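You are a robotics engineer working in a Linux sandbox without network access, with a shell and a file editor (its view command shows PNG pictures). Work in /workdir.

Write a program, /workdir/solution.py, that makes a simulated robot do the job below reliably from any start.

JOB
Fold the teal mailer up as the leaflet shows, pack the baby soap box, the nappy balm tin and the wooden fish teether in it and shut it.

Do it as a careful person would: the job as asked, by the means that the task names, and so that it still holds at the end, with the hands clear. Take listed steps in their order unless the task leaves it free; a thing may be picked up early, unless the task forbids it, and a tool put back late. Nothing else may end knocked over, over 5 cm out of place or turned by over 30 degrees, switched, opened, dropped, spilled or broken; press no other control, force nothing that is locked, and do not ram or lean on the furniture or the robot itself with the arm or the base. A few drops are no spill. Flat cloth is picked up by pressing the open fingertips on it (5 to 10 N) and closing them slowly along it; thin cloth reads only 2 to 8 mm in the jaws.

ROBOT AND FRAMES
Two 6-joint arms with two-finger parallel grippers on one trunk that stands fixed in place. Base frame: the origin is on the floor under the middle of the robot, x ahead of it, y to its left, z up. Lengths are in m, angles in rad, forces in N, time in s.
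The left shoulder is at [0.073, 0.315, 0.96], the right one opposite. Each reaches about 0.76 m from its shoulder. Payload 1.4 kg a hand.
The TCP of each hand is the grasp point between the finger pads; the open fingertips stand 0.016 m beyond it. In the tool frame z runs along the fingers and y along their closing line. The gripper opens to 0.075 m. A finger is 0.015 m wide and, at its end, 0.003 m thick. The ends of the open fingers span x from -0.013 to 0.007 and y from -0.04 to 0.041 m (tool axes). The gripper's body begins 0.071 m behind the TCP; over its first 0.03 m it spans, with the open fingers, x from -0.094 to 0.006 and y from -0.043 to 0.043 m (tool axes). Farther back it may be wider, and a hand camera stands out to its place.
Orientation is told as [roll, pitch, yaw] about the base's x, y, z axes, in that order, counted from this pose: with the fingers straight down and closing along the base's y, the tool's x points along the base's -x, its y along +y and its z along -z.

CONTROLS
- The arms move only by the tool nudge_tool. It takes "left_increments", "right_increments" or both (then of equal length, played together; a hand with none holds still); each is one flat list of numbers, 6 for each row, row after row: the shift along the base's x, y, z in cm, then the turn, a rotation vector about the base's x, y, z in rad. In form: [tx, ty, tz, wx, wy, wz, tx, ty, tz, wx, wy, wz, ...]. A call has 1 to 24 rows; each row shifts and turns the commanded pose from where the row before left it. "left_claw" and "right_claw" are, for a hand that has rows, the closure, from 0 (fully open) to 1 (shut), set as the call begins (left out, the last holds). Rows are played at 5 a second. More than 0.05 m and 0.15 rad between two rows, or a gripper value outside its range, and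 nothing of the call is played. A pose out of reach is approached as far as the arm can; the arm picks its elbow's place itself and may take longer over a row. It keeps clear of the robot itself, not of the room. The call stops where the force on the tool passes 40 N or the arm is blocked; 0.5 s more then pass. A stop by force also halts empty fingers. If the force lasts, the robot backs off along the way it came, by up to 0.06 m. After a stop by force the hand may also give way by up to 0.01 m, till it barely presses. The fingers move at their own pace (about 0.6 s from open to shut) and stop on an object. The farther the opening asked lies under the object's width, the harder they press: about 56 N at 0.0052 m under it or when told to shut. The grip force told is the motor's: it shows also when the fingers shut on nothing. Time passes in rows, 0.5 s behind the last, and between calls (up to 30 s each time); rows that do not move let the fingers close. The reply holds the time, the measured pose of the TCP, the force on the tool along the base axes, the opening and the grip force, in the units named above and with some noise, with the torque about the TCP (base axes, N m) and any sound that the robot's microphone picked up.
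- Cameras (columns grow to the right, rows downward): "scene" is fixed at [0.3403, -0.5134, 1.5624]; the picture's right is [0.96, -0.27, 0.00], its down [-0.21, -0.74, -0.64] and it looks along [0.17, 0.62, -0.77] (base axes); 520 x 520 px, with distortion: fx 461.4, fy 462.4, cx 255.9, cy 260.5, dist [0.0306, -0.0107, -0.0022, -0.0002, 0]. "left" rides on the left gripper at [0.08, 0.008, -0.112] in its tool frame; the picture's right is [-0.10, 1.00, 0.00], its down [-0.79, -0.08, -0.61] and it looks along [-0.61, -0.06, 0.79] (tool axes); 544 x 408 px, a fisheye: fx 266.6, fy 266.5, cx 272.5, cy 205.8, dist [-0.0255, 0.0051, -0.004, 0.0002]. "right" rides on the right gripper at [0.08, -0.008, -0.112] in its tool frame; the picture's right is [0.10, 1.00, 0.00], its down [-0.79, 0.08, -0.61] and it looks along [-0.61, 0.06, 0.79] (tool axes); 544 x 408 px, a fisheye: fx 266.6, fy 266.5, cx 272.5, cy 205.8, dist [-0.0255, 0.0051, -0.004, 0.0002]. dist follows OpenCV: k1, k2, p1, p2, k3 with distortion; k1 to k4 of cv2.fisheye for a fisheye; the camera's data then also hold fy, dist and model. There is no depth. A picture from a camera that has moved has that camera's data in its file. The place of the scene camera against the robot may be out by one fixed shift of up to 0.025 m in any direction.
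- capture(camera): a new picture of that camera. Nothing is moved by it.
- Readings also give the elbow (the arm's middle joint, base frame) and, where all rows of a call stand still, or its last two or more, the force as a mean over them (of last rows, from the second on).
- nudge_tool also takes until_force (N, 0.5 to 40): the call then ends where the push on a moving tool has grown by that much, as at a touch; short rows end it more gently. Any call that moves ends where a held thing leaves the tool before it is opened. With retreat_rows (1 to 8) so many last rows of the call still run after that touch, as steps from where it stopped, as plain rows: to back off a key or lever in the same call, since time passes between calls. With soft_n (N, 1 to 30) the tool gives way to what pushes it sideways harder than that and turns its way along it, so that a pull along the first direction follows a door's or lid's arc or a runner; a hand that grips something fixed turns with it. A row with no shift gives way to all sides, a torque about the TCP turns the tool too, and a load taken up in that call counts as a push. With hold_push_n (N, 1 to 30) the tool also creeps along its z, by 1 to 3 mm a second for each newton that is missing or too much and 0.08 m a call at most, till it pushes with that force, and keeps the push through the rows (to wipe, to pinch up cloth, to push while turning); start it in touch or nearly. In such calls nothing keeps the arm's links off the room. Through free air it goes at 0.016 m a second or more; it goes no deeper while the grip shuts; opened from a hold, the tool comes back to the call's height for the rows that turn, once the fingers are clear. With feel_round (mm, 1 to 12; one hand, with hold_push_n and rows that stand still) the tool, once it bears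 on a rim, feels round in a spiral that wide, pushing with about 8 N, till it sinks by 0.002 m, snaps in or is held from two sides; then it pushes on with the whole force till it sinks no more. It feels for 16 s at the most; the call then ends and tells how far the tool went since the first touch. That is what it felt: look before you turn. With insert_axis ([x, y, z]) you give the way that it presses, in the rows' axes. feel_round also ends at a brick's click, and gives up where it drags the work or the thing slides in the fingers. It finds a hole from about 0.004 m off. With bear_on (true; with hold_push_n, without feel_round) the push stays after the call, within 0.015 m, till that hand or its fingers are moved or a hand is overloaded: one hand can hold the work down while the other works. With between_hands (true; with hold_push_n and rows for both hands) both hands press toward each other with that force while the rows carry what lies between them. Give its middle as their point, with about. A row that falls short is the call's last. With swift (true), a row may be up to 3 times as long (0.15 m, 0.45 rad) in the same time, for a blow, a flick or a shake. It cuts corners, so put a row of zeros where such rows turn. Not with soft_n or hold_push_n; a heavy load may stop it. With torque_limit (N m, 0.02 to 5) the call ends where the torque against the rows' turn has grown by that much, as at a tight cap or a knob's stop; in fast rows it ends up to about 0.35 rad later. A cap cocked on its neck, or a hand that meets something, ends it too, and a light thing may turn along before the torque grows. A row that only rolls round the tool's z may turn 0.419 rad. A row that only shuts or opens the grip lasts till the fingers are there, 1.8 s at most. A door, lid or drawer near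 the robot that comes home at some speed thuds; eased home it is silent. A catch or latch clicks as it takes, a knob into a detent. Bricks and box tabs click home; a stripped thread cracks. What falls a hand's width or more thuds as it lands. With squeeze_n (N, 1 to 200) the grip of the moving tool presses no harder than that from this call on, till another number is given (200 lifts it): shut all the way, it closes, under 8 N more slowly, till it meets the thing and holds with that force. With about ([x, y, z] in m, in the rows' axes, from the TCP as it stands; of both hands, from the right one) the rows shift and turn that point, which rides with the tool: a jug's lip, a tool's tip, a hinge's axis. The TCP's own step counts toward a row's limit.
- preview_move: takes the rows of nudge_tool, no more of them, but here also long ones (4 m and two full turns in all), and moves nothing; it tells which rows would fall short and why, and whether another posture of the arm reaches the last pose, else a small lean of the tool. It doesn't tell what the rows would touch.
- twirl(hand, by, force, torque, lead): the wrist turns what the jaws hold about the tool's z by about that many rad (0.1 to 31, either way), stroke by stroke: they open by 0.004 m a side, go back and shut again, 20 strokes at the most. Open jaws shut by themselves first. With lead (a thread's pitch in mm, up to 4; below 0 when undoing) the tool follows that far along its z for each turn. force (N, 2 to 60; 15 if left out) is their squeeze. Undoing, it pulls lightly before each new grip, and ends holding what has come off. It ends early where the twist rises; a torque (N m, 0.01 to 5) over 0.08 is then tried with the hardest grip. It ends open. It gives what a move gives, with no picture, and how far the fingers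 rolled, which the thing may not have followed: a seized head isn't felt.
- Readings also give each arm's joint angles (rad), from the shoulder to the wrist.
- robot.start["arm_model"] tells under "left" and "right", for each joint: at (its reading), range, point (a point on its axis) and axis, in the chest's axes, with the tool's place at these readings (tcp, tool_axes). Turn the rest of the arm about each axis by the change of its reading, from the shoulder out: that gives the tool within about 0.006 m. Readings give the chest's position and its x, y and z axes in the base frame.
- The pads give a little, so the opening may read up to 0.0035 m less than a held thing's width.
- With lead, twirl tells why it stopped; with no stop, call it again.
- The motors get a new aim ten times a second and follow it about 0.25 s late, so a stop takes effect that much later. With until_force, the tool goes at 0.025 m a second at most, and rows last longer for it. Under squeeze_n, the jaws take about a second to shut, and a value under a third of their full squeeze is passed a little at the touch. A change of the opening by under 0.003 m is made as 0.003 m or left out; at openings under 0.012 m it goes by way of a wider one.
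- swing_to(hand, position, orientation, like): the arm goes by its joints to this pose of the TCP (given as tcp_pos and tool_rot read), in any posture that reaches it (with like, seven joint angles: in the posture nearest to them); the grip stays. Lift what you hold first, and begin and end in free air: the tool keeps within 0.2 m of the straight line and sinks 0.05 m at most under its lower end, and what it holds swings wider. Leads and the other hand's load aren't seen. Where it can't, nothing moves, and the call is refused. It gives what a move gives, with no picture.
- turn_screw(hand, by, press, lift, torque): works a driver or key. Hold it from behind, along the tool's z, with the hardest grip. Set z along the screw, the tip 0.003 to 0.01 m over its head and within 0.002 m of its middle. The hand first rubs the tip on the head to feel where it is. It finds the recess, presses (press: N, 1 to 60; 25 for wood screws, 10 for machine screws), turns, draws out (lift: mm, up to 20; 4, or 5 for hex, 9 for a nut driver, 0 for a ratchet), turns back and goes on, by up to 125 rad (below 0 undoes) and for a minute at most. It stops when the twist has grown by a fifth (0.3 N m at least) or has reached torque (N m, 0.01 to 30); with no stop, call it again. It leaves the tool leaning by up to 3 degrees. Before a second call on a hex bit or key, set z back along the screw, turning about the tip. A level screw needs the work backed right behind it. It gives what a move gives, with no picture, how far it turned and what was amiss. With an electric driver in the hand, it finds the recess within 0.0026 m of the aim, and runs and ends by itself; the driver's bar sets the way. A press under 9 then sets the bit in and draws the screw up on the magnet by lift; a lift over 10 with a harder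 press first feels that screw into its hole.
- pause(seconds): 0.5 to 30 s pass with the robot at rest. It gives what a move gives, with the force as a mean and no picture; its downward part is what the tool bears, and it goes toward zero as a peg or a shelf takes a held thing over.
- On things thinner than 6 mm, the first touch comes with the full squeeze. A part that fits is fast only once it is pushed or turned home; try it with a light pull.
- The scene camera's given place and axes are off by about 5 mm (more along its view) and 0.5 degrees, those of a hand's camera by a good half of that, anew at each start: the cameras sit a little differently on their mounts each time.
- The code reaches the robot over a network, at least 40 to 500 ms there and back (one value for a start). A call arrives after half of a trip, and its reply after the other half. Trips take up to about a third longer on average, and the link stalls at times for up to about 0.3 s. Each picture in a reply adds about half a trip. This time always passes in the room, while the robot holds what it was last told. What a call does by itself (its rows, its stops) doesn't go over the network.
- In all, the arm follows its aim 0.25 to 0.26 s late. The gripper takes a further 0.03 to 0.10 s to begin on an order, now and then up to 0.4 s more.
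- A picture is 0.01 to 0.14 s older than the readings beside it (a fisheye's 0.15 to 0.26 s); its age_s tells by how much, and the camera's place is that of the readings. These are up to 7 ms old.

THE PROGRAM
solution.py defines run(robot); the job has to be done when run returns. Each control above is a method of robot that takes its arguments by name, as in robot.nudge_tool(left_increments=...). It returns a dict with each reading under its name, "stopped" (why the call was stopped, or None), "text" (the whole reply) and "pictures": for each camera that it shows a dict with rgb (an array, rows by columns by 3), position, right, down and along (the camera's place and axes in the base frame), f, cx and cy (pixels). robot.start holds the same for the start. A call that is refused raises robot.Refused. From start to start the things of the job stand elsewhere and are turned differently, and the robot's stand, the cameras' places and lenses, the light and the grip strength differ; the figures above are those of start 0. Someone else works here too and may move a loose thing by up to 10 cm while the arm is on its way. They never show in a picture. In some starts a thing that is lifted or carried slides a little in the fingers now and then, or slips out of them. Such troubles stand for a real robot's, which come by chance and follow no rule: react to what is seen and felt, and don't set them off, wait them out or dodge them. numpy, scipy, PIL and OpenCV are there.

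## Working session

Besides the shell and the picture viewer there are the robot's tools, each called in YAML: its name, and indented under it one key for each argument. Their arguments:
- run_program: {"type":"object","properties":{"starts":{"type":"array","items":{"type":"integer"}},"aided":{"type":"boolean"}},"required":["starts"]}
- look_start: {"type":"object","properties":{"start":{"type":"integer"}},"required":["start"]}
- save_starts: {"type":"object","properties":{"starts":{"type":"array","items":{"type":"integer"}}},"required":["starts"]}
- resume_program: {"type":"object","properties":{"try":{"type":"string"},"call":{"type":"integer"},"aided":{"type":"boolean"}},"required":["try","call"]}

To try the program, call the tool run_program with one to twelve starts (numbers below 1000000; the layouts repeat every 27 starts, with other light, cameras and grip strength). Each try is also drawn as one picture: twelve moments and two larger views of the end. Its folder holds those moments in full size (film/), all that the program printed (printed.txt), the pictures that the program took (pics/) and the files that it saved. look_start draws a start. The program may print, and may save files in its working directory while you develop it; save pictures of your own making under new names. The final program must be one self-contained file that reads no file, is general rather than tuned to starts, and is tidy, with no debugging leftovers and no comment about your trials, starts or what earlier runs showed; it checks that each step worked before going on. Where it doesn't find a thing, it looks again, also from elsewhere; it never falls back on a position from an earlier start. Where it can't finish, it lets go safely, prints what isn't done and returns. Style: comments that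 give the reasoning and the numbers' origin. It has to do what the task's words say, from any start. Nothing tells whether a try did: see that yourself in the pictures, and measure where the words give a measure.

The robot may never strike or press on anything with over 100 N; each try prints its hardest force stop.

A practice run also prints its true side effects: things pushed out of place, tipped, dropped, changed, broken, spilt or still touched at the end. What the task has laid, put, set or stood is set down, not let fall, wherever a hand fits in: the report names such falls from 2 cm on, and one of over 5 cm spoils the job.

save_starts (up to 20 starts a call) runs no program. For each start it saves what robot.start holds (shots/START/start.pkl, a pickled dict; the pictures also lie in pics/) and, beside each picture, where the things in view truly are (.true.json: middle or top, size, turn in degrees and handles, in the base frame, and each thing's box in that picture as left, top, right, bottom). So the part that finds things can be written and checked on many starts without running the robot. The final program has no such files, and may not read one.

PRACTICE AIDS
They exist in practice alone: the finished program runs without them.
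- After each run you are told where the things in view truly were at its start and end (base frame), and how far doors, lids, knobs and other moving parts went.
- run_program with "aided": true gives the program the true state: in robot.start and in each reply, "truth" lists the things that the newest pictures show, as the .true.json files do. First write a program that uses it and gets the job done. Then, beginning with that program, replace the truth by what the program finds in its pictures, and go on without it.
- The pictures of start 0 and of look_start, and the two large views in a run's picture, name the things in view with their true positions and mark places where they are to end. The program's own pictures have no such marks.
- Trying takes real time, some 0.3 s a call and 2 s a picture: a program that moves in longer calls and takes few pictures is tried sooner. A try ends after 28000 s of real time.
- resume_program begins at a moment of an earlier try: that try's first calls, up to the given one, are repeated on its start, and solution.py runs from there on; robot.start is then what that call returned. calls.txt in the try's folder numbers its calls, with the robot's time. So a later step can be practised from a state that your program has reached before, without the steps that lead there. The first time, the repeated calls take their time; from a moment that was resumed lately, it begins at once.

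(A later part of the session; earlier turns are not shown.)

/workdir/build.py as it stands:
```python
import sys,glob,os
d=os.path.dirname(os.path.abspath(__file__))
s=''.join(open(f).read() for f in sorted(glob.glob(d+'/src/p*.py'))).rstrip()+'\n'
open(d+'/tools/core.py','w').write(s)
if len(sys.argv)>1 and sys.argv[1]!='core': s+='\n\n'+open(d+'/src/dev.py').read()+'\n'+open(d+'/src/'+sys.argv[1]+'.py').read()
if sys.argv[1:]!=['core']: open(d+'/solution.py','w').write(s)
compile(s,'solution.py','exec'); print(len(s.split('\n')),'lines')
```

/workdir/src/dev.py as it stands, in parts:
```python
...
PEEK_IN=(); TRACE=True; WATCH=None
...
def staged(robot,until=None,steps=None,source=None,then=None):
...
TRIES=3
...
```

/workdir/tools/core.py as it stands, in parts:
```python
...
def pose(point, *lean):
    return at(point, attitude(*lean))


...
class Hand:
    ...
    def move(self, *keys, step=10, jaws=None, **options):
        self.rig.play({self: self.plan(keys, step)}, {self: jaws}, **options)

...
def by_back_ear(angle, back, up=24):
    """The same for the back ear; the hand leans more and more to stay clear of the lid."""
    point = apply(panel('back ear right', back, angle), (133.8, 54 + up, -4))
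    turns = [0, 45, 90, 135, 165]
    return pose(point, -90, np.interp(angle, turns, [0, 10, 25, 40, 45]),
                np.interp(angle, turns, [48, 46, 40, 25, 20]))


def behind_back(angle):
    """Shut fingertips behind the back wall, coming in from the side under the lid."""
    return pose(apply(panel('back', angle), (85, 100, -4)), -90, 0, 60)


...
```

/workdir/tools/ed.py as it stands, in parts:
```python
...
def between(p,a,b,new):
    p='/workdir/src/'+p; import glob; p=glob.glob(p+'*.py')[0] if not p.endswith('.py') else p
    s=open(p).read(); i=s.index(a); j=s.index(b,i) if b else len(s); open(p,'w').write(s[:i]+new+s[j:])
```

```bash
cd /workdir && cat src/dev.py && cat l.sh p.sh s.sh r.sh c.sh && cat tools/ed.py
```

```text
# ---- development only
import pickle, os, sys, traceback, time
np.set_printoptions(suppress=True, precision=2, linewidth=200)
TRUE={'front wall':'front','back wall':'back','lid':'lid','tuck flap':'tuck'}
for _s in ('right','left'):
    for _k,_v in (('front ear','front ear'),('back ear','back ear'),('outer wall','outer'),('wall top','top'),('inner wall','inner'),('lid wing','wing')): TRUE[_s+' '+_k]=_v+' '+_s
def short(n): return ''.join(w[0] for w in n.split()) if ' ' in n else n[:5]
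class Spy:
    def __init__(s,robot):
        s.robot=robot; s.start=robot.start; s.Refused=robot.Refused; s.n=0; s.log=[]; s.ang={}; s.seen={}; s.box=None; s.tilt=0; s.items={}; s.last=robot.start; s.note(robot.start)
    def note(s,r):
        ang={}; piv={}; B=None
        for t in r.get('truth') or []:
            n=t['name'][12:]
            if t['name']=='teal mailer': B=on_table(*(1000*np.array(t['centre'][:2])),t['yaw']); s.tilt=t['tilt']
            elif n in TRUE and t['name'].startswith('teal'): ang[TRUE[n]]=t['now']; piv[TRUE[n]]=1000*np.array(t['pivot'])
            elif 'yaw' in t and 'centre' in t: s.items[t['name'].split()[1]]=np.r_[1000*np.array(t['centre']),t['yaw'],t['tilt']]
        if B is not None and s.tilt<2:
            ks=[k for k in ('front','back','outer left','outer right') if k in piv]
            if len(ks)>2:
                A=np.array([[0,0]]+[PANELS[k][1][:2] for k in ks]); C=np.array([B[:2,3]]+[piv[k][:2] for k in ks]); y=np.degrees(np.angle((((C-C.mean(0))@[1,1j])*((A-A.mean(0))@[1,1j]).conj()).sum()))
                B=on_table(*(C.mean(0)-rz(y)[:2,:2]@A.mean(0)),y)
        if B is not None: s.box=B
        s.ang.update(ang); s.seen=ang
    def __getattr__(s,f):
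        def call(**a):
            r=getattr(s.robot,f)(**a); s.n+=1; s.note(r)
            if f=='capture': s.log.append(dict(n=s.n,cam=a['camera'],pic=r['pictures'][a['camera']],r={k:v for k,v in s.last.items() if k not in('pictures','truth')},box=s.box,tilt=s.tilt,ang=dict(s.ang),seen=dict(s.seen),items=dict(s.items),tag=''))
            elif f!='preview_move':
                s.last=r; extra=[l for l in r['text'].split('\n') if not l.startswith(('time_s','left_','right_','chest','left joints','right joints','stops so far'))]
                if extra: say('   !',s.n,' | '.join(extra)[:200])
            return r
        return call
_view=Rig.view
def _logged(s,hand):
    v=_view(s,hand); s.robot.log[-1].update(pose=v.pose,clear=np.packbits(v.clear),q=hand.joints(),mount=hand.mount,errors=hand.arm.errors.copy(),place=hand.place(),guess=(s.box,dict(s.angles)),tag=[f.name for f in traceback.extract_stack() if f.name not in('_logged','view','look','measure','_measure')][-1]); return v
Rig.view=_logged
def dump(spy):
    for l in spy.log:
        if not isinstance(l['pic']['rgb'],bytes): l['pic']=dict(l['pic'],rgb=cv2.imencode('.png',l['pic']['rgb'])[1].tobytes())
    pickle.dump(dict(start={k:v for k,v in spy.start.items() if k not in('pictures',)},log=spy.log),open('log.pkl','wb'))
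# ---- staged runner with checkpoints
LOG=open('log.txt','w',buffering=1)
def say(*a): _print(*a,file=LOG)
SPY=None
def gauge(M): return SPY.G@M
def rel(A,B):
    d=inverse(A)@B; return '(%.0f %.0f %.1f)'%(d[0,3],d[1,3],yaw_of(d))
def wrapf(owner,name,after):
    f=getattr(owner,name) if not isinstance(owner,dict) else owner[name]
    def g(*a,**k):
        r=f(*a,**k); after(r,*a,**k); return r
    g.__name__=name
    if isinstance(owner,dict): owner[name]=g
    else: setattr(owner,name,g)
def _sight(r,c,h,v):
    if SPY.box is not None and c.blank is not None:
        if SPY.stage=='calibrate': SPY.G=c.blank@inverse(SPY.box)
        say('#%d sight'%SPY.n,h.name,r,'surprise %.0f'%c.surprise,'err',rel(gauge(SPY.box),c.blank),'mid',apply(c.blank,MIDDLE)[:2].round(),'yaw %.1f'%yaw_of(c.blank))
wrapf(Calibration,'sight',_sight)
def _seek(r,t,v,near,radius):
    x=SPY.items.get(t.name.split()[1]); say("#%d seek"%SPY.n,t.name.split()[1],radius,'%.2f'%r[0],r[1][:2,3].round(),'err',rel(gauge(on_table(x[0],x[1],x[3])),r[1]) if x is not None else '?')
wrapf(Thing,'seek',_seek)
wrapf(Hand,'touch',lambda r,h,M,n: say('#%d touch'%SPY.n,h.name,r[:3,3].round(1),'F',h.force().round()))
wrapf(globals(),'pick',lambda r,g,t,l: say('#%d picked'%SPY.n,t.name,r and round(r.opening(),1)))
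def items(rig): return ' '.join('%s(%.0f %.0f %.0f y%.0f t%.0f)'%(k,*apply(inverse(SPY.box),x[:3]),wrap(x[3]-yaw_of(SPY.box)),x[4]) for k,x in SPY.items.items() if k in('soap','balm','fish')) if SPY.box is not None else ''
wrapf(globals(),'release',lambda r,g: say('#%d released'%SPY.n,items(g)))
ORACLE=False; PEEK=False
def state(names=None):
    S=SPY; return ' '.join('%s=%d%s'%(short(k),round(v),'' if k in S.seen else '?') for k,v in S.ang.items() if abs(v)>2 and (names is None or k in names))
_look=look
def look(rig,hand,spreads,*a,**k):
    S=SPY; who=traceback.extract_stack()[-2].name
    try: fit=_look(rig,hand,spreads,*a,**k)
    except Failed as e:
        say('#%d look FAILED'%S.n,who,e,state()); raise
    l=S.log[-1]; l['spreads']=spreads; l['G']=S.G; l['slide']=k.get('slide',8)
    if S.box is not None:
        S.capture(camera='scene'); S.log.pop(); l.update(box=S.box,ang=dict(S.ang),seen={**l['seen'],**S.seen},tilt=S.tilt)
        say('#%d look'%l['n'],who,hand.name,'%d/%d'%(fit.matched.sum(),len(fit.matched)),'err',rel(gauge(S.box),rig.box),'moved',rel(l['guess'][0],rig.box),' '.join('%s %d/%d%s'%(short(h),round(rig.angles[h]),round(S.ang.get(h,0)),'' if h in l['seen'] else '?') for h in spreads),'| off:',' '.join('%s %d/%d'%(short(h),rig.angles.get(h,0),v) for h,v in S.ang.items() if h not in spreads and abs(rig.angles.get(h,0)-v)>6),'tilt %d'%S.tilt if S.tilt>1 else '')
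        if ORACLE: rig.box=gauge(S.box); rig.angles.update(S.ang)
    else: say('#%d look'%l['n'],who,hand.name,'%d/%d'%(fit.matched.sum(),len(fit.matched)),'moved',rel(l['guess'][0],rig.box),' '.join('%s %d'%(short(h),round(rig.angles[h])) for h in spreads))
    return fit
def _good(r,f,share):
    if traceback.extract_stack()[-3].name=='lift_front':
        M=f.error@f.box; say('#%d tipped'%SPY.n,'%d/%d'%(f.matched.sum(),len(f.matched)),'tilt %.0f/%.0f'%(np.degrees(np.arccos(M[2,2])),SPY.tilt),M[:3,3].round(),gauge(SPY.box)[:2,3].round() if SPY.box is not None else '',state())
wrapf(Fit,'good',_good)
_play=Rig.play; STATES=[]
KEY=lambda r: np.r_[r['time_s']/2000,r['left_tcp_pos'],r['right_tcp_pos'],r['left_tool_rot'],r['right_tool_rot'],r['left_opening'],r['right_opening']]
def snapshot(rig,stage):
    spy=SPY; state=dict(rig={k:v for k,v in rig.__dict__.items() if k not in('robot','reply','left','right','hands','calibration','things','carried','soap','fish','tin')},hands=[dict({k:v for k,v in h.__dict__.items() if k!='rig'},arm=h.arm.__dict__) for h in rig.hands],cal={k:v for k,v in rig.calibration.__dict__.items() if k!='hands'},things=[t.__dict__ for t in rig.things])
    return (stage,state,spy.G,spy.n,spy.ang,spy.items,spy.box)
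def _played(s,paths,jaws,**o):
    try: _play(s,paths,jaws,**o); STATES.append((KEY(s.reply),pickle.dumps(snapshot(s,SPY.stage))))
    finally:
        if SPY.stage.startswith(PEEK_IN) or TRACE:
            f=[f for f in traceback.extract_stack() if f.name not in('_played','move','grip','travel','fly','follow','rise','pinch','withdraw','g','rest')][-1]
            if f.name not in('touch','press_on','look') and SPY.stage not in('calibrate','slide_blank'):
                x=''
                if SPY.stage.startswith(PEEK_IN) and SPY.box is not None:
                    SPY.capture(camera='scene'); SPY.log[-1]['tag']='%s:%d'%(f.name,f.lineno); x=(items(s) if SPY.stage.startswith('pack') else state(WATCH if 'side' in SPY.stage or 'ears' in SPY.stage else ['lid','tuck','wing left','wing right']))+' box'+rel(s.box,gauge(SPY.box))+(' tilt %d'%SPY.tilt if SPY.tilt>1 else '')
                say('  #%d %s:%d'%(SPY.n,f.name,f.lineno),*['%s %s lag %s F %s op %.1f'%(h.name[0],h.tip().round().astype(int),(h.goal()[:3,3]-h.tip()).round().astype(int),h.force().round().astype(int),h.opening()) for h in paths],x)
Rig.play=_played
PEEK_IN=(); TRACE=True; WATCH=None
nm=lambda s: '_'.join([s[1].__name__,*map(str,s[2:])])
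_print=print
def print(*a): _print(*a); say('PRINT',*a)
def staged(robot,until=None,steps=None,source=None,then=None):
    global SPY
    SPY=spy=Spy(robot); spy.G=np.eye(4); first=0; r=robot.start; D='/workdir/v/st2/'; os.makedirs(D,exist_ok=True); t0=time.time()
    key=lambda r: np.r_[r['time_s']/2000,r['left_tcp_pos'],r['right_tcp_pos'],r['left_tool_rot'],r['right_tool_rot']]
    if r['time_s']>0:
        d,f=min((norm(np.array([float(x) for x in f[:-4].split('_')])-key(r)),f) for f in os.listdir(D)); say('resume',d)
        blob=open(D+f,'rb').read()
        if source: d,blob=min((norm(k-KEY(r)),b) for k,b in pickle.load(open('/workdir/runs/%s/states.pkl'%source,'rb'))); say('exact',d)
        stage,state,spy.G,spy.n,ang,spy.items,box=pickle.loads(blob); spy.ang={**ang,**spy.ang}; spy.box=box if spy.box is None else spy.box
        rig=Rig.__new__(Rig); make=lambda c,d: (lambda o: (o.__dict__.update(d),o)[1])(c.__new__(c))
        rig.__dict__.update(state['rig']); rig.robot=spy; rig.reply=r; rig.carried=None; rig.left,rig.right=rig.hands=tuple(make(Hand,dict({'jaws':0,**h},rig=rig,arm=make(Arm,h['arm']))) for h in state['hands'])
        rig.calibration=make(Calibration,dict(state['cal'],hands=rig.hands)); rig.soap,rig.tin,rig.fish=rig.things=things_to_pack()
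        for a,b in zip(rig.things,state['things']): a.pose,a.packed=b['pose'],b['packed']
        if d>.01:
            _print('resume mismatch',d)
            for h in rig.hands: h.restart()
            rig.box=gauge(spy.box); rig.angles.update(spy.ang)
        first=[nm(s) for s in STEPS].index(then or stage) if then or not steps else 0
    else: rig=Rig(spy)
    try:
        for step in [('',f) for f in steps or []]+(STEPS[first:] if then or not steps else []):
            spy.stage=nm(step)
            if step[0] and (step is not STEPS[first] or steps):
                rig.call('pause',seconds=.5)
                pickle.dump(snapshot(rig,nm(step)),open(D+'_'.join('%.4f'%x for x in key(rig.reply))+'.pkl','wb'))
            say('==== %s at call %d, t=%.0f, real %.0f'%(nm(step),spy.n,rig.reply['time_s'],time.time()-t0))
            if nm(step)==until: break
            attempt(rig,step[1],*[getattr(rig,n) for n in step[2:]],tries=TRIES)
        print('ok',spy.n)
    except Exception as e:
        say(traceback.format_exc()); print('FAILED in',spy.stage,spy.n,repr(e)[:150])
        for c in ('scene','left','right'): spy.capture(camera=c)
    dump(spy); pickle.dump(STATES,open('states.pkl','wb'))
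TRIES=3
def _seen(r,rig,hand): say('#%d see_lid'%SPY.n,rig.angles['lid'],'true %.0f'%SPY.ang.get('lid',0))
wrapf(globals(),'see_lid',_seen)
#!/bin/bash
# l.sh [n lines] [run]: tail of the newest run's logs
r=${2:-$(ls runs | sort -n | tail -1 | cut -d_ -f1)}
for d in runs/${r}_*; do echo "--- $d"; grep -v "^ *File\|Traceback\|^    [a-z~^]" $d/log.txt | tail -${1:-25} | cut -c1-${3:-190}; done
#!/bin/bash
# p.sh RUN: retries and results
for d in runs/$1_*; do echo "--- $d"; grep "PRINT\|look FAILED\|^   !" $d/log.txt | grep -v "heard: a click$\|held thing left the tool; the commanded pose is now the measured one$" | cut -c1-170; done
#!/bin/bash
# s.sh run: one line a roll attempt
for d in runs/$1_*; do echo "--- $d"; grep "roll_side:\|raise_side:\|gather_side\|click\|touch [a-z]* .\(9\|10\)[0-9]\.[0-9]* *-\?[0-9.]* *[56]\|PRINT roll\|==== roll" $d/log.txt | python3 -c "
import sys,re
out=''
for l in sys.stdin:
    m=re.search(r'(\w+):(\d+) . \[ *(\S+) +(\S+) +(\S+)\] lag \[.*? (\S+)\] F \[.*?(\S+)\] op (\S+)',l)
    if m: out+=' %s,%s/%s%s'%(m[3],m[5],round(float(m[8])),'F'+m[7] if abs(int(m[7]))>5 else '') if int(m[5])<70 and int(m[3])<110 else ''
    elif 'click' in l: out+=' CLICK'
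    elif 'touch' in l: out+=' T'+l.split(']')[0].split()[-1]
    elif 'PRINT' in l: out+=' FAIL\n'
    else: out+='\n'+l.split()[1][10]+':'
print(out.strip())
"; done
#!/bin/bash
# r.sh run [from to]: roll trace
grep "_side:\|_side \|click\|touch\|PRINT\|stopped" runs/$1/log.txt | sed 's/[a-z]*_side//; s/ [bf]e[lr]=[-0-9]*//g; s/  */ /g; s/lag //; s/back=[0-9]*//; s/?//g; s/stopped in row.*left the tool.*/slip/' | cut -c1-150 | sed -n "${2:-1},${3:-99}p"
#!/bin/bash
# c.sh run_start [n]: closing trace
sed -n '/==== fold_tuck/,$p' runs/$1/log.txt | grep -v "^ *File\|Traceback\|^    [a-z~^]\|let_go\|relax\|lower_lid:\|fold_tuck:\|pinch_tuck:" | sed 's/  */ /g; s/?//g; s/ w[lr]=8[4-9]//g; s/lag //; s/stopped in row.*left the tool.*/slip/' | cut -c1-150 | head -${2:-50}
def sub(p,a,b):
    p='/workdir/src/'+p; import glob; p=glob.glob(p+'*.py')[0] if not p.endswith('.py') else p
    s=open(p).read(); assert s.count(a)>=1,(p,a); open(p,'w').write(s.replace(a,b))
def between(p,a,b,new):
    p='/workdir/src/'+p; import glob; p=glob.glob(p+'*.py')[0] if not p.endswith('.py') else p
    s=open(p).read(); i=s.index(a); j=s.index(b,i) if b else len(s); open(p,'w').write(s[:i]+new+s[j:])
```

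```bash
cd /workdir && cat runs/123_start45/log.txt | cut -c1-220 | head -70
```

```text
resume 0.0014282856857085681
==== fold_ears_left at call 341, t=466, real 0
#344 look fold_ears left 205/213 err (-1 3 0.3) moved (-1 1 0.2) front 85/88 back 77/74 lid -29/-26 bel -20/-30? | off:  
  #347 fold_ears:1494 l [152 -73  94] lag [-1  0  0] F [-1  3 -1] op 0.0 bel=-30? back=74 box(1 -3 -0.4)
  #349 fold_ears:1495 l [132 -74  24] lag [-1  1 -1] F [0 0 2] op 0.0 bel=-19 back=74 box(1 -3 -0.4)
  #351 fold_ears:1496 l [ 67 -40  23] lag [-2 -5  1] F [ 1 -1  1] op 0.0 bel=-19 back=74 box(1 -3 -0.3)
  #353 fold_ears:1497 l [136 -21  81] lag [0 0 2] F [ 0  0 -1] op 0.0 bel=-19 back=74 box(1 -3 -0.5)
  #355 fold_ears:1499 l [161 100  53] lag [ 0  0 -1] F [-1 -5  1] op 0.0 bel=-19 back=74 box(2 -3 -0.5)
  #357 fold_ears:1501 l [ 87 101  38] lag [-2 -1  2] F [ 1  6 -2] op 0.0 bel=-19 back=75 box(2 -3 -0.8)
  #359 fold_ears:1502 l [87 42 43] lag [-2 -4  2] F [ 0  5 -2] op 0.0 bel=-7 back=112 box(2 -4 -0.6)
  #361 fold_ears:1503 l [85 76 42] lag [ 0  1 -1] F [-1 -5  2] op 0.0 bel=-16 back=91 box(2 -4 -0.6)
  #363 fold_ears:1504 l [149 106  47] lag [ 1 -1 -2] F [0 1 0] op 0.0 bel=-16 back=84 box(2 -4 -0.6)
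  #365 fold_ears:1507 l [123  82  26] lag [-2  0  1] F [-1  5 -2] op 0.0 bel=-16 back=84 box(2 -4 -0.6)
  #367 fold_ears:1508 l [68 48 27] lag [-1 -2 -2] F [ 2 -3  2] op 0.0 bel=171 back=72 box(2 -4 -0.6)
  #369 fold_ears:1510 l [115  26  26] lag [ 0 -1  0] F [ 0 -3  1] op 0.0 bel=88 back=72 box(2 -4 -0.6)
  #371 fold_ears:1517 l [127 -45  32] lag [-1  2  1] F [ 0  2 -1] op 0.0 bel=88 back=72 box(2 -4 -0.6)
  #373 fold_ears:1518 l [ 94 -27  33] lag [-2  0  0] F [ 0 -3  2] op 0.0 bel=88 back=72 box(2 -4 -0.6)
  #375 fold_ears:1519 l [159 -30  69] lag [1 0 1] F [-1  0 -2] op 0.0 bel=88 back=72 box(2 -4 -0.6)
#378 look fold_ears left 282/298 err (0 1 0.2) moved (3 -2 -0.6) front 86/88 back 75/72 lid -27/-24? fel 79/82 bel 86/88 | off:  
==== roll_side_left at call 380, t=513, real 55
  #382 raise_side:1551 l [252  -9  70] lag [-2 -1  0] F [ 0 -1  1] op 0.0 bel=88? back=72 box(-0 -1 -0.1)
  #384 raise_side:1552 l [244 -10   7] lag [-2  0  0] F [1 0 2] op 0.0 bel=88? back=72 box(-0 -1 -0.1)
  #386 raise_side:1553 r [ 53 -56  37] lag [-4 -1  5] F [-3  2  6] op 2.6 bel=88? back=76 box(8 -3 0.8) tilt 3
  #388 raise_side:1554 l [209 -11  15] lag [-1  1  2] F [ 1  2 -1] op 0.0 bel=88 back=76 ol=3 box(9 -4 -0.2) tilt 3
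  #390 raise_side:1555 r [ 54 -59  34] lag [-11   1   0] F [ 9  0 25] op 2.6 bel=88 back=76 ol=7 tl=4 il=3 box(10 -4 0.3)
  #392 raise_side:1557 l [187 -10  62] lag [-3  0  3] F [ 3  1 -1] op 0.0 bel=88 back=76 ol=27 tl=14 il=13 box(-1 -3 0.3)
  #394 raise_side:1559 l [186  -9  71] lag [-2 -1  2] F [ 1  4 -2] op 44.4 bel=88 back=76 ol=48 tl=10 il=8 box(-1 -3 0.3)
  #396 raise_side:1560 l [125 -10  96] lag [-2  0  0] F [0 2 0] op 44.4 bel=88 back=76 ol=86 tl=8 il=6 box(-1 -3 0.3)
#398 look raise_side left 276/300 err (1 0 -0.5) moved (1 -3 -0.2) front 88/90 back 76/76 lid -25/-24? ol 87/87 | off:  
  #401 raise_side:1565 l [115  -9  96] lag [-2 -1 -1] F [1 0 2] op 22.3 bel=89 back=76 ol=88 tl=6 il=4 box(-1 -0 0.5)
  #403 raise_side:1566 l [ 81 -10  68] lag [-3  0 -2] F [ 3 -3  3] op 22.3 bel=96 back=77 ol=90 tl=63 il=20 box(-1 -0 0.5)
  #405 raise_side:1570 l [83 -8 67] lag [ 1 -2 -1] F [-2  4  1] op 67.6 bel=100 back=77 ol=90 tl=70 il=18 box(-1 -0 0.5)
  #407 raise_side:1571 l [86 -9 51] lag [ 0 -1 -4] F [0 1 3] op 67.6 bel=99 back=77 ol=90 tl=69 il=36 box(-1 -0 0.5)
  #409 roll_side:1603 l [87 -9 51] lag [ 1 -1 -1] F [-2  2  0] op 47.8 bel=89 back=77 ol=86 tl=69 il=37 box(-1 -0 0.5)
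   ! 410 stopped in row 5 (left hand): the held thing left the tool; the commanded pose is now the measured one
  #412 roll_side:1603 l [ 93 -10  55] lag [1 0 1] F [2 0 0] op 31.3 bel=90 back=77 ol=88 tl=64 il=39 box(-1 -0 0.3)
  #414 roll_side:1603 l [ 97 -10  57] lag [-1  0  2] F [1 1 1] op 21.2 bel=97 back=77 ol=90 tl=65 il=38 box(-2 -0 0.2)
  #416 roll_side:1604 l [97 -8 48] lag [-1 -2  2] F [ 5  0 21] op 22.0 bel=95 back=78 ol=91 tl=63 il=78 box(-2 -0 0.2)
  #418 roll_side:1605 l [ 94 -16  47] lag [0 6 3] F [ 2 -2 -2] op 31.3 bel=88 back=78 ol=87 tl=60 il=64 box(-2 -0 0.2)
  #420 roll_side:1606 l [ 91 -12  15] lag [ 0  2 -1] F [ 2 -1  4] op 31.3 bel=93 back=78 ol=90 tl=58 il=98 box(-2 -0 0.2)
   ! 421 stopped in row 2 (left hand): the held thing left the tool; the commanded pose is now the measured one
  #423 roll_side:1608 l [ 94 -11  16] lag [-1  1  1] F [1 4 0] op 23.2 bel=90 back=79 ol=90 tl=54 il=109 box(-2 -0 -0.0)
   ! 424 stopped in row 2 (left hand): the held thing left the tool; the commanded pose is now the measured one
  #426 roll_side:1609 l [ 98 -11  18] lag [-1  1  2] F [ 0  2 -3] op 13.9 bel=90 back=80 ol=90 tl=52 il=121 box(-2 -0 -0.0)
  #428 roll_side:1612 l [100 -10  18] lag [-2  0  2] F [0 4 0] op 10.7 bel=90 back=80 ol=90 tl=55 il=122 box(-2 -0 -0.0)
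  #430 roll_side:1616 l [102 -13  14] lag [-2  2  5] F [ 2 -2 14] op 8.7 bel=90 back=80 ol=90 tl=60 il=119 box(-2 -0 -0.0)
  #432 roll_side:1616 l [101 -11  11] lag [ 1 -1  2] F [ 1  0 19] op 8.7 bel=90 back=81 ol=90 tl=61 il=118 box(-2 -0 0.1)
  #434 roll_side:1616 l [102 -12   8] lag [0 1 3] F [ 1  1 16] op 9.0 bel=90 back=81 ol=90 tl=62 il=118 box(-2 -0 0.1)
  #436 relax:857 l [103 -14   7] lag [-1  2  2] F [ 5 -1  0] op 8.7 bel=90 back=81 ol=90 tl=62 il=117 box(-2 -0 0.1)
  #438 roll_side:1619 l [ 97 -14   8] lag [4 1 1] F [ 1  0 -2] op 25.8 bel=89 back=81 ol=89 tl=58 il=108 box(-2 -0 0.1)
  #440 roll_side:1620 l [ 99 -15  79] lag [4 1 1] F [ 2  0 -2] op 25.8 bel=88 back=80 ol=52 tl=38 il=70 box(-3 -0 -0.0)
  #442 roll_side:1622 l [99 -8 77] lag [ 3  3 -2] F [ 3 -5  1] op 0.0 bel=88 back=80 ol=52 tl=38 il=70 box(-3 -0 -0.0)
#449 touch left [95.3 -4.9 65.5] F [-0. -3. 13.]
  #451 roll_side:1626 l [90 -7 94] lag [6 2 1] F [ 0  0 -2] op 0.0 bel=88 back=84 ol=52 tl=38 il=70 box(-3 -0 -0.0)
#454 look roll_side left 152/160 err (2 2 -0.0) moved (-1 2 -0.1) back 82/84 lid -23/-25 ol 48/52? tl 48/38 il 55/70 | off:  
Traceback (most recent call last):
  File "solution.py", line 2125, in staged
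    attempt(rig,step[1],*[getattr(rig,n) for n in step[2:]],tries=TRIES)
    ~~~~~~~^^^^^^^^^^^^^^^^^^^^^^^^^^^^^^^^^^^^^^^^^^^^^^^^^^^^^^^^^^^^^
  File "solution.py", line 1953, in attempt
    return step(rig, *arguments)
  File "solution.py", line 1630, in roll_side
    raise Failed('the%s side wall has not locked' % side)
<run_path>.Failed: the left side wall has not locked

PRINT FAILED in roll_side_left 455 Failed('the left side wall has not locked')
```

```bash
cd /workdir && grep -h "look fold_ears\|look roll_side\|look raise_side\|look hold_front\|look raise_front\|look raise_back" runs/122_start4[045]/log.txt | cut -c1-200; cat src_bak_110/p6_fold.py | sed -n '/^def fold_ears/,/^# A rolled/p'
```

```text
#276 look raise_back right 161/171 err (-1 -2 0.2) moved (-1 -2 -0.1) wr 35/34 | off:  
#297 look raise_back right 195/204 err (0 1 0.2) moved (-2 -0 -0.6) back 83/86 lid -18/-21 wr 12/8 ber -44/-39 bel -40/-39 | off:  
#302 look raise_front right 197/207 err (-0 1 0.2) moved (-0 -1 0.0) front 4/1 back 83/86 lid -18/-21 | off:  
#329 look raise_front left 201/207 err (1 2 0.0) moved (-2 7 0.1) front 86/88 back 76/74 lid -29/-26 wr 7/8 ber -23/-18 bel -23/-27? | off:  
#334 look fold_ears left 212/220 err (-1 4 0.3) moved (-2 2 0.2) front 86/88 back 76/74 lid -28/-26 bel -21/-27? | off:  
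#353 look fold_ears left 286/313 err (1 2 0.1) moved (4 -1 -0.7) front 86/88 back 79/78 lid -27/-26? fel 79/82 bel 86/87 | off:  
#373 look raise_side left 272/300 err (2 1 -0.4) moved (0 -4 0.5) front 88/90 back 78/78 lid -25/-26? ol 87/87 | off:  
#427 look roll_side left 155/177 err (1 2 0.0) moved (-2 2 -0.1) back 87/88 lid -27/-27 | off:  
#437 look hold_front left 297/327 err (0 4 -0.0) moved (-1 1 -0.1) front 86/90 back 87/88 lid -27/-27 | off:  
#449 look fold_ears right 210/224 err (-0 2 -0.1) moved (-0 1 0.1) front 86/89 back 89/88 lid -27/-26 ber -23/-18? | off:  
#464 look fold_ears right 267/306 err (-0 2 -0.3) moved (-4 2 1.5) front 86/89 back 89/88 lid -28/-27? fer 85/89 ber 85/86? | off:  
#484 look raise_side right 239/280 err (-2 0 0.1) moved (1 -3 -1.3) front 87/89 back 87/88? lid -26/-27? or 87/88 | off:  
#537 look roll_side right 161/178 err (-0 2 -0.0) moved (4 -0 -1.1) back 88/89 lid -27/-29 | off:  
#184 look raise_back right 167/174 err (1 0 -0.0) moved (0 0 -0.0) wr 48/47 | off:  
#205 look raise_back right 188/203 err (-0 0 0.3) moved (-2 1 -0.4) back 83/86 lid -19/-22 wr 10/14 ber -46/-40 bel -40/-40 | off:  
#210 look raise_front right 189/205 err (-1 0 0.2) moved (-1 0 -0.0) front 1/1 back 83/86 lid -19/-22 | off:  
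#236 look raise_front left 197/208 err (1 1 -0.1) moved (-1 6 -0.2) front 87/89 back 78/74 lid -30/-27 wr 7/14 ber -22/-18 bel -23/-30? | off:  
#241 look fold_ears left 199/208 err (-1 3 0.2) moved (-2 2 0.3) front 87/88 back 78/74 lid -29/-27 bel -22/-30? | off: wr 7/13 
#260 look fold_ears left 282/313 err (1 1 0.1) moved (3 -2 -0.8) front 87/89 back 80/78 lid -29/-27? fel 79/80 bel 83/84 | off: wr 7/13 
#280 look raise_side left 268/294 err (2 -0 -0.4) moved (0 -4 0.2) front 88/90 back 79/78 lid -28/-27? ol 85/85 | off: wr 7/13 
#337 look roll_side left 163/178 err (1 1 0.2) moved (-3 1 0.9) back 88/88 lid -29/-29 | off: wr 7/13 
#347 look hold_front left 297/326 err (-0 2 0.0) moved (-1 1 -0.1) front 88/90 back 89/88 lid -31/-29 | off: wr 7/13 
#359 look fold_ears right 213/236 err (0 1 -0.0) moved (2 1 0.1) front 86/90 back 90/88 lid -31/-28 ber -24/-18? | off: wr 7/13 
#374 look fold_ears right 288/314 err (-1 1 -0.3) moved (-6 3 2.1) front 87/89 back 90/88 lid -30/-29? fer 84/89 ber 82/83? | off: wr 7/14 
#394 look raise_side right 241/285 err (-2 0 0.3) moved (2 -3 -1.4) front 87/89 back 88/88? lid -28/-29? or 89/90 | off: wr 7/14 
#450 look roll_side right 166/192 err (-1 2 0.3) moved (2 1 -0.6) back 88/89 lid -28/-29 | off: wr 7/14 
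#286 look raise_back right 165/171 err (1 -0 -0.1) moved (0 -1 0.1) wr 48/47 | off:  
#307 look raise_back right 193/199 err (-1 1 0.2) moved (-3 1 0.0) back 83/84 lid -20/-22 wr 17/15 ber -44/-40 bel -40/-40 | off:  
#312 look raise_front right 196/205 err (-2 0 0.1) moved (-1 -0 0.1) front 0/1 back 82/84 lid -20/-22 | off:  
#339 look raise_front left 197/203 err (1 2 0.1) moved (0 9 0.6) front 85/88 back 78/74 lid -29/-26 wr 13/15 ber -21/-18 bel -23/-30? | off:  
#344 look fold_ears left 206/213 err (-1 3 0.3) moved (-2 1 0.2) front 85/88 back 77/74 lid -29/-26 bel -21/-30? | off:  
#363 look fold_ears left 286/305 err (0 2 0.0) moved (4 -2 -1.1) front 86/88 back 80/78 lid -28/-26? fel 78/81 bel 85/86 | off:  
#383 look raise_side left 272/296 err (1 -0 -0.6) moved (0 -4 0.3) front 88/90 back 78/78 lid -27/-26? ol 86/85 | off:  
#437 look roll_side left 150/159 err (2 2 0.0) moved (-1 2 0.0) back 83/84 lid -26/-26 ol 48/52? tl 48/43 il 55/66 | off:  
#461 look hold_front right 217/259 err (-1 1 -0.1) moved (-3 10 2.1) front 57/58 back 79/80 lid -25/-26 | off: il 55/65 fel 89/80 
#521 look roll_side left 154/184 err (2 1 -0.1) moved (-0 3 0.8) back 82/84 lid -25/-26 ol 49/52? tl 48/42 il 55/68 | off:  
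#545 look hold_front right 217/264 err (-2 0 -0.0) moved (-3 9 1.7) front 57/58 back 79/80 lid -24/-26 | off: tl 48/42 il 55/68 fel 89/80 
#605 look roll_side left 158/189 err (1 2 -0.3) moved (-0 3 1.2) back 82/84 lid -25/-26 ol 49/52? tl 48/42 il 56/69 | off:  
#629 look hold_front right 220/266 err (-2 -1 0.0) moved (-2 7 2.8) front 58/58 back 78/80 lid -24/-26 | off: tl 48/41 il 55/69 fel 89/80 
#694 look roll_side left 152/182 err (1 0 0.1) moved (1 6 0.6) back 82/84 lid -24/-26 ol 50/52? tl 49/42 il 56/70 | off:  
#718 look hold_front right 218/261 err (-1 0 0.0) moved (-3 11 2.1) front 58/58 back 78/80 lid -23/-26 | off: tl 48/41 il 55/69 fel 89/80 
#779 look roll_side left 154/185 err (2 1 -0.3) moved (-1 3 1.0) back 81/84 lid -23/-26 ol 49/52? tl 48/42 il 55/70 | off:  
def fold_ears(rig, hand):
    """Sweep each ear flat against its wall, from where it springs back to a right angle."""
    side = hand.side
    hold_front(rig, rig.other(hand))
    look(rig, hand, {'front': 3, 'back': 5, 'lid': 5, 'back ear' + side: 15})
    back = max(80, rig.angles['back'])
    hand.fly(shift(by_front_ear(-25), 20, 0, 70), jaws=0)
    hand.move(by_front_ear(-25), step=15)
    hand.move(*map(by_front_ear, np.linspace(0, 172, 9)))
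    hand.move(*map(by_front_ear, (130, 100, 75)), shift(by_front_ear(70), 20, 0, 60), step=15)
    behind = by_back_ear(-45, back, 26)
    hand.travel(pose((180, 40, 80), -90, 5, 45), shift(behind, 40, 15, 30))
    hand.move(behind, step=15)
    hand.move(*[by_back_ear(a, min(88, back + 4)) for a in np.linspace(-25, 172, 11)],
              (by_back_ear(172, min(88, back + 4)), (0, 2 * (back > 86), 0)))
    hand.move(*[by_back_ear(a, back) for a in (130, 100, 70)], step=15)
    if back < 86:  # the wall has been pushed over a little: set it up again from behind
        hand.move(*[pose(p, -90, 0, 60) for p in ((135, 45, 40), (135, 85, 40), (85, 83, 45))], step=15)
        hand.move(pose((85, 62, 46), -90, 0, 60), (pose((85, 58, 46), -90, 0, 60), (0, -3, 0)), step=6)
        hand.move(pose((85, 74, 45), -90, 0, 60), step=3)
        hand.move(pose((140, 78, 55), -90, 0, 60), step=15)
    # An ear that the hand has brushed outwards would stop the side wall from rising.
    hand.move(pose((160, 10, 55), -90, 10, 45), by_front_ear(30, 28, 32), step=15)
    hand.move(by_front_ear(80, 28, 32), by_front_ear(115, 28, 32))
    hand.move(by_front_ear(70, 28, 32), pose((160, -30, 70), -90, 10, 40))
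    rig.angles.update({'front ear' + side: 86, 'back ear' + side: 84})
    look(rig, hand, {'front': 3, 'back': 5, 'lid': 5, 'front ear' + side: 10, 'back ear' + side: 10},
         pose((170, -20, 110), -90, 10, 20))


def by_inner_wall(outer, top, inner, side, jaws=0, out=38):
    """The inboard fingertip on the inner wall's back, `out` from its crease."""
    point = apply(panel('inner right', outer, top, inner), (168.1 + out, -10, -3))
    R = attitude(-90, 15, side)
    return at(point + R[:, 1] * np.sign(R[0, 1]) * jaws / 2, R)


def raise_side(rig, hand):
    """Lift the side wall, stand it against the ears and bend its upper half in over them."""
    holder, side = rig.other(hand), hand.side
    held = at(holder.tip(), holder.goal()[:3, :3])

    def rolled(angle, press):
        return about((105, 0, 0), ry(angle)) @ held, (0, 0, -press)

    # Rolling the mailer by 8 degrees, which leaves no fold, lifts this side's end off the table.
    hand.fly(pose((250, -10, 70), -90, 10, 45), jaws=0)
    hand.move(pose((242, -10, 7), -90, 10, 45))
    holder.move(rolled(4, 10), rolled(8, 10))
    hand.move(pose((208, -10, 7), -90, 10, 45), pose((208, -10, 17), -90, 10, 45))
    holder.move(rolled(4, 10), rolled(0, 18))
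    rig.box = shift(rig.box, *holder.axes() @ ((holder.tip() - held[:3, 3]) * (1, 1, 0)))
    hand.move(by_inner_wall(25, 0, 0, 45), by_inner_wall(40, 0, 0, 40))
    # The inboard finger folds, and the outboard one keeps the outer wall from bulging.
    hand.move(by_inner_wall(55, 0, 0, 30, 44), jaws=44, step=7)
    hand.move(by_inner_wall(75, 0, 0, 25, 44), by_inner_wall(92, 0, 0, 20, 44))
    rig.angles.update({'outer' + side: 87, 'top' + side: 7, 'inner' + side: 6,
                       'front ear' + side: 89, 'back ear' + side: 89})
    look(rig, hand, {'front': 3, 'back': 3, 'lid': 3, 'outer' + side: 5}, None, slide=5)
    if rig.angles['outer' + side] < 75:
        raise Failed('the%s side wall has not come up' % side)
    hand.move(by_inner_wall(92, 0, 0, 20, 22, 32), jaws=22, step=3)
    hand.move(*[by_inner_wall(*key, 22, 30) for key in
                ((90, 25, 10, 15), (90, 45, 22, 8), (90, 58, 33, 0))], step=6)
    rig.angles.update({'top' + side: 50, 'inner' + side: 55})
    # As they open, the inboard finger pulls the wall upright and the outboard one gets past it.
    hand.move(over_side(50, 66, 68), jaws=68, step=2)
    hand.move(over_side(52, 47, 68), step=6)


def over_side(u, z, jaws, side=0):
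    """The fingers astride the side wall, with the inboard fingertip at u and z."""
    R = attitude(-90, 18, side)
    return at((u, -10, z) + R[:, 1] * np.sign(R[0, 1]) * jaws / 2, R)


def gather_side(hand):
    """Get the fingers round a side wall that has been rolled before and has sprung open."""
    def by_outer_wall(outer, side, jaws):
        R = attitude(-90, 15, side)
        point = apply(panel('outer right', outer), (141, -10, -2))
        return at(point - R[:, 1] * np.sign(R[0, 1]) * jaws / 2, R)

    hand.fly(backed(by_outer_wall(35, 50, 75), 70), jaws=75)
    hand.move(*[by_outer_wall(*key, 75) for key in ((35, 50), (55, 48), (72, 40), (88, 25))])
    hand.move(by_outer_wall(88, 12, 58), jaws=58, step=5)


def roll_side(rig, hand):
    """Roll the side wall over the ears and squeeze it shut, so that its tabs click home."""
    side = hand.side
    hold_front(rig, rig.other(hand))
    if rig.angles.get('inner' + side, 0) < 20:
        rig.heard = ''
        raise_side(rig, hand)
    else:
        gather_side(hand)
    # Only a push close to the narrow top strip folds it far enough to press the tabs down later.
    for key in ((64, 55, 48, 12), (80, 62, 31, 22)):
        hand.move(over_side(*key), jaws=key[2], step=4)
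    hand.move((over_side(80, 50, 31, 10), (0, 0, -7)), (over_side(79, 37, 31), (0, 0, -6)),
              (over_side(75, 14, 31), (0, 0, -2)), step=4)
    # The tabs ride up on the floor, and would jam under a grip above 25 mm or one that bears down.
    hand.move(over_side(82, 17, 23), jaws=23, step=3)
    hand.move(over_side(90, 20, 15), jaws=15, step=3)
    # A firm squeeze brings them over the slots. Under a light one the fingers slide down, which
    # drags them in far enough to be caught.
    for press in (18, 24):
        if 'click' not in rig.heard and hand.tip()[2] > 9:
            hand.grip(0, squeeze_n=16)
            hand.move((at(hand.tip(), hand.goal()[:3, :3]), (0, 0, -press)), jaws=0, squeeze_n=7)
            hand.relax()
    u, v, _ = hand.tip()
    hand.grip(26, squeeze_n=200)
    hand.move(pose((u, v, 80), -90, 20), step=20)
    # Turned across the top strip, the fingertips are sure to bear on its inner edge.
    hand.move(pose((u - 3, -5, 75), -55, -2), jaws=0)
    M = hand.touch(pose((u - 3, -5, 63), -55, -2), 22)
    if 'click' not in rig.heard:
        hand.move((M, (0, 0, -30)))
    hand.move(shift(M, 0, 0, 30))
    locked = 'click' in rig.heard
    rig.angles.update({'outer' + side: 90, 'top' + side: 90, 'inner' + side: 90, 'back': 89} if locked
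                      else {'outer' + side: 52, 'top' + side: 50, 'inner' + side: 55})
    look(rig, hand, {'back': 5, 'lid': 5, 'outer' + side: 5, 'top' + side: 10, 'inner' + side: 10})
    if not locked:
        rig.angles['inner' + side] = 55
        raise Failed('the%s side wall has not locked' % side)
    rig.angles.update({name + side: 90 for name in ('front ear', 'back ear', 'outer', 'top', 'inner')})
```

```bash
cd /workdir && python3 - <<'E'
import sys; sys.path.insert(0,'tools')
from ed import *
between('p6',"    if rig.angles['back'] < 86:\n        hand.move(pose((150, 110","    # An ear that the hand has brushed",'''    hand.move(behind, step=15)
    if rig.angles['back'] < 86:
        hand.move(pose((125, 88, 36), -90, 0, 60), behind_back(55), step=15)
        hand.move(*map(behind_back, (75, 95, 115)), step=6)
        hand.move(*map(behind_back, (95, 70)), step=8)
        hand.move(by_back_ear(-45, 88, 26), step=15)
    for a in (-25,0,30,60,90,110,130,140,150,158,165,172):
        hand.move(by_back_ear(a, 88, UP))
    hand.move(*[by_back_ear(a, 88) for a in (130, 100, 70)], step=15)
''')
E
cat > src/x_e.py <<'E'
ORACLE=False; PEEK_IN=("fold_ears",); TRIES=1; UP=18; WATCH=[n+s for n in ('outer','top','inner','back ear') for s in(' left',)]+['back']
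def run(robot): staged(robot,until='roll_side_left')
E
python3 build.py x_e
```

```text
2130 lines
```

resume_program:
  try: "122_start45"
  call: 341
  aided: true

```text
start 45: the program ran to its end; ended at 520 s after 61 calls; force stops 0; side effects: gift mailer front is still touched; picture: runs/124_start45/film.png
truly, at the start (base frame, m): teal mailer middle [0.563, 0.039, 0.741], turned 81.0 degrees; baby soap box middle [0.508, 0.395, 0.749], turned -120.0 degrees; teal mailer inside top [0.559, 0.039, 0.743], turned 81.0 degrees; nappy balm tin middle [0.363, 0.484, 0.749], turned -72.0 degrees; wooden fish teether middle [0.442, -0.382, 0.749], turned 17.0 degrees; teal mailer left lid wing middle [0.383, -0.049, 0.741], turned to 0.0 degrees (shut 90.0, open 0.0); teal mailer tuck flap middle [0.323, 0.075, 0.741], turned to -0.0 degrees (shut 90.0, open 0.0); teal mailer lid middle [0.4, 0.063, 0.741], turned to -0.0 degrees (shut 90.0, open 0.0); teal mailer left back ear middle [0.464, -0.071, 0.741], turned to 0.0 degrees (shut 90.0, open 0.0); teal mailer back wall middle [0.48, 0.051, 0.741], turned to -0.0 degrees (shut 90.0, open 0.0); teal mailer right lid wing middle [0.416, 0.175, 0.741], turned to 0.0 degrees (shut 90.0, open 0.0); teal mailer left outer wall middle [0.543, -0.092, 0.741], turned to -0.0 degrees (shut 90.0, open 0.0); teal mailer left wall top middle [0.538, -0.124, 0.741], turned to 0.0 degrees (shut 90.0, open 0.0); teal mailer left inner wall middle [0.534, -0.156, 0.741], turned to 0.0 degrees (shut 90.0, open 0.0); teal mailer right back ear middle [0.5, 0.173, 0.741], turned to 0.0 degrees (shut 90.0, open 0.0); teal mailer left front ear middle [0.625, -0.096, 0.741], turned to -0.0 degrees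 (shut 90.0, open 0.0)
truly, at the end (base frame, m): teal mailer middle [0.418, 0.0, 0.741], turned -90.0 degrees; baby soap box middle [0.508, 0.395, 0.749], turned -120.0 degrees; teal mailer inside top [0.422, 0.0, 0.743], turned -90.0 degrees; wooden fish teether middle [0.442, -0.382, 0.749], turned 17.0 degrees; teal mailer front wall middle [0.363, 0.0, 0.77], turned to 88.6 degrees (shut 90.0, open 0.0); teal mailer right front ear middle [0.363, -0.124, 0.769], turned to 0.2 degrees (shut 90.0, open 0.0); teal mailer right outer wall middle [0.418, -0.132, 0.742], turned to 0.6 degrees (shut 90.0, open 0.0); teal mailer left front ear middle [0.386, 0.103, 0.77], turned to 82.3 degrees (shut 90.0, open 0.0); teal mailer left wall top middle [0.418, 0.165, 0.742], turned to -0.0 degrees (shut 90.0, open 0.0); teal mailer left inner wall middle [0.418, 0.197, 0.742], turned to -0.0 degrees (shut 90.0, open 0.0); teal mailer back wall middle [0.481, 0.0, 0.769], turned to 72.1 degrees (shut 90.0, open 0.0); teal mailer left back ear middle [0.458, 0.101, 0.775], turned to 87.2 degrees (shut 90.0, open 0.0); teal mailer left outer wall middle [0.418, 0.133, 0.742], turned to 0.0 degrees (shut 90.0, open 0.0); teal mailer right wall top middle [0.418, -0.165, 0.742], turned to 0.0 degrees (shut 90.0, open 0.0); teal mailer left lid wing middle [0.526, 0.113, 0.835], turned to 1.3 degrees (shut 90.0, open 0.0); teal mailer right back ear middle [0.487, -0.122, 0.766], turned to -18.4 degrees (shut 90.0, open 0.0)
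truly, parts that move: teal mailer left lid wing turns from 90 (shut) to 0 (open) degrees: 0 at the start, -4.9 to 1.3 on the way, 1.3 at the end; teal mailer tuck flap turns from 90 (shut) to 0 (open) degrees: -0 at the start, -0 to -0 on the way, -0 at the end; teal mailer lid turns from 90 (shut) to 0 (open) degrees: -0 at the start, -26.2 to -0 on the way, -25.7 at the end; teal mailer left back ear turns from 90 (shut) to 0 (open) degrees: 0 at the start, -18.8 to 168 on the way, 87.2 at the end; teal mailer back wall turns from 90 (shut) to 0 (open) degrees: -0 at the start, -0 to 104 on the way, 72.1 at the end; teal mailer right lid wing turns from 90 (shut) to 0 (open) degrees: 0 at the start, 0 to 14.8 on the way, 14.8 at the end; teal mailer left outer wall turns from 90 (shut) to 0 (open) degrees: -0 at the start, -0 to 0.1 on the way, 0 at the end; teal mailer left wall top turns from 90 (shut) to 0 (open) degrees: 0 at the start, 0 to 0 on the way, -0 at the end
ok 402
```

```bash
cd /workdir && ./l.sh 32
```

```text
--- runs/124_start45
resume 0.0014282856857085681
==== fold_ears_left at call 341, t=466, real 0
#344 look fold_ears left 204/212 err (-1 3 0.3) moved (-1 1 0.2) front 85/88 back 77/74 lid -29/-26 bel -20/-30? | off:  
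  #347 fold_ears:1494 l [152 -73  93] lag [-1  0  0] F [0 2 0] op 0.0 bel=-30? back=74 box(1 -3 -0.4)
  #349 fold_ears:1495 l [131 -74  25] lag [ 0  1 -1] F [0 0 2] op 0.0 bel=-19 back=74 box(1 -3 -0.4)
  #351 fold_ears:1496 l [ 66 -41  23] lag [-1 -4  1] F [ 1 -2  1] op 0.0 bel=-19 back=74 box(1 -3 -0.5)
  #353 fold_ears:1497 l [135 -21  82] lag [1 0 1] F [ 1  2 -1] op 0.0 bel=-19 back=74 box(1 -3 -0.5)
  #355 fold_ears:1499 l [161  99  53] lag [0 1 0] F [-1 -6  1] op 0.0 bel=-19 back=74 box(1 -4 -0.5)
  #357 fold_ears:1500 l [122  85  20] lag [-1  0  2] F [ 1  4 -1] op 0.0 bel=-19 back=74 box(1 -4 -0.5)
  #359 fold_ears:1502 l [86 84 34] lag [-1  0  2] F [ 1  4 -2] op 0.0 bel=-19 back=75 box(2 -4 -0.5)
  #361 fold_ears:1503 l [87 45 43] lag [-2 -7  1] F [1 2 1] op 0.0 bel=-3 back=104 box(2 -4 -0.3)
  #363 fold_ears:1504 l [85 72 41] lag [0 1 2] F [ 0 -6  0] op 0.0 bel=-15 back=80 box(3 -4 -0.8)
  #365 fold_ears:1505 l [121  82  28] lag [ 0 -1 -1] F [ 0  4 -1] op 0.0 bel=-16 back=80 box(3 -4 -0.8)
  #367 fold_ears:1507 l [128  74  19] lag [ 1 -1  0] F [-1  5 -2] op 0.0 bel=-7 back=80 box(3 -4 -0.8)
  #369 fold_ears:1507 l [133  60  19] lag [ 1 -2  0] F [0 5 0] op 0.0 bel=7 back=80 box(3 -4 -0.8)
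  #371 fold_ears:1507 l [131  44  19] lag [ 0 -3  1] F [ 0  3 -1] op 0.0 bel=26 back=80 box(3 -4 -0.8)
  #373 fold_ears:1507 l [122  30  20] lag [-2 -3  1] F [ 1  3 -2] op 0.0 bel=51 back=80 box(3 -4 -0.8)
  #375 fold_ears:1507 l [106  22  18] lag [-2 -1  2] F [ 1  2 -1] op 0.0 bel=80 back=80 box(3 -4 -0.8)
  #377 fold_ears:1507 l [94 21 18] lag [-2  1  2] F [ 0  3 -1] op 0.0 bel=99 back=81 box(3 -4 -0.8)
  #379 fold_ears:1507 l [85 23 17] lag [-4  3  4] F [ 0  2 -2] op 0.0 bel=116 back=80 box(3 -4 -0.8)
  #381 fold_ears:1507 l [81 27 17] lag [-4  3  4] F [ 3 -2  0] op 0.0 bel=126 back=76 box(3 -4 -0.8)
  #383 fold_ears:1507 l [75 31 18] lag [-3  3  2] F [ 3 -2  2] op 0.0 bel=140 back=72 box(3 -4 -0.8)
  #385 fold_ears:1507 l [72 34 17] lag [-2  4  2] F [ 2 -2  1] op 0.0 bel=149 back=72 box(3 -4 -0.8)
  #387 fold_ears:1507 l [69 39 18] lag [-1  3  2] F [ 1 -3  2] op 0.0 bel=159 back=72 box(3 -4 -0.8)
  #389 fold_ears:1507 l [67 44 19] lag [0 2 1] F [ 1 -2  1] op 0.0 bel=168 back=72 box(3 -4 -0.8)
  #391 fold_ears:1508 l [115  26  27] lag [ 0 -2  0] F [ 0 -3  1] op 0.0 bel=87 back=72 box(3 -4 -0.8)
  #393 fold_ears:1510 l [125 -44  33] lag [1 1 0] F [ 0  3 -2] op 0.0 bel=87 back=72 box(3 -4 -0.8)
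  #395 fold_ears:1511 l [ 93 -26  33] lag [-2 -1  0] F [ 0 -1  1] op 0.0 bel=87 back=72 box(3 -4 -0.8)
  #397 fold_ears:1512 l [159 -31  69] lag [1 1 1] F [ 0 -1  0] op 0.0 bel=87 back=72 box(3 -4 -0.8)
#400 look fold_ears left 280/298 err (0 1 0.0) moved (4 -3 -0.8) front 86/89 back 75/72 lid -29/-26? fel 79/82 bel 86/87 | off:  
==== roll_side_left at call 402, t=520, real 65
PRINT ok 402
```

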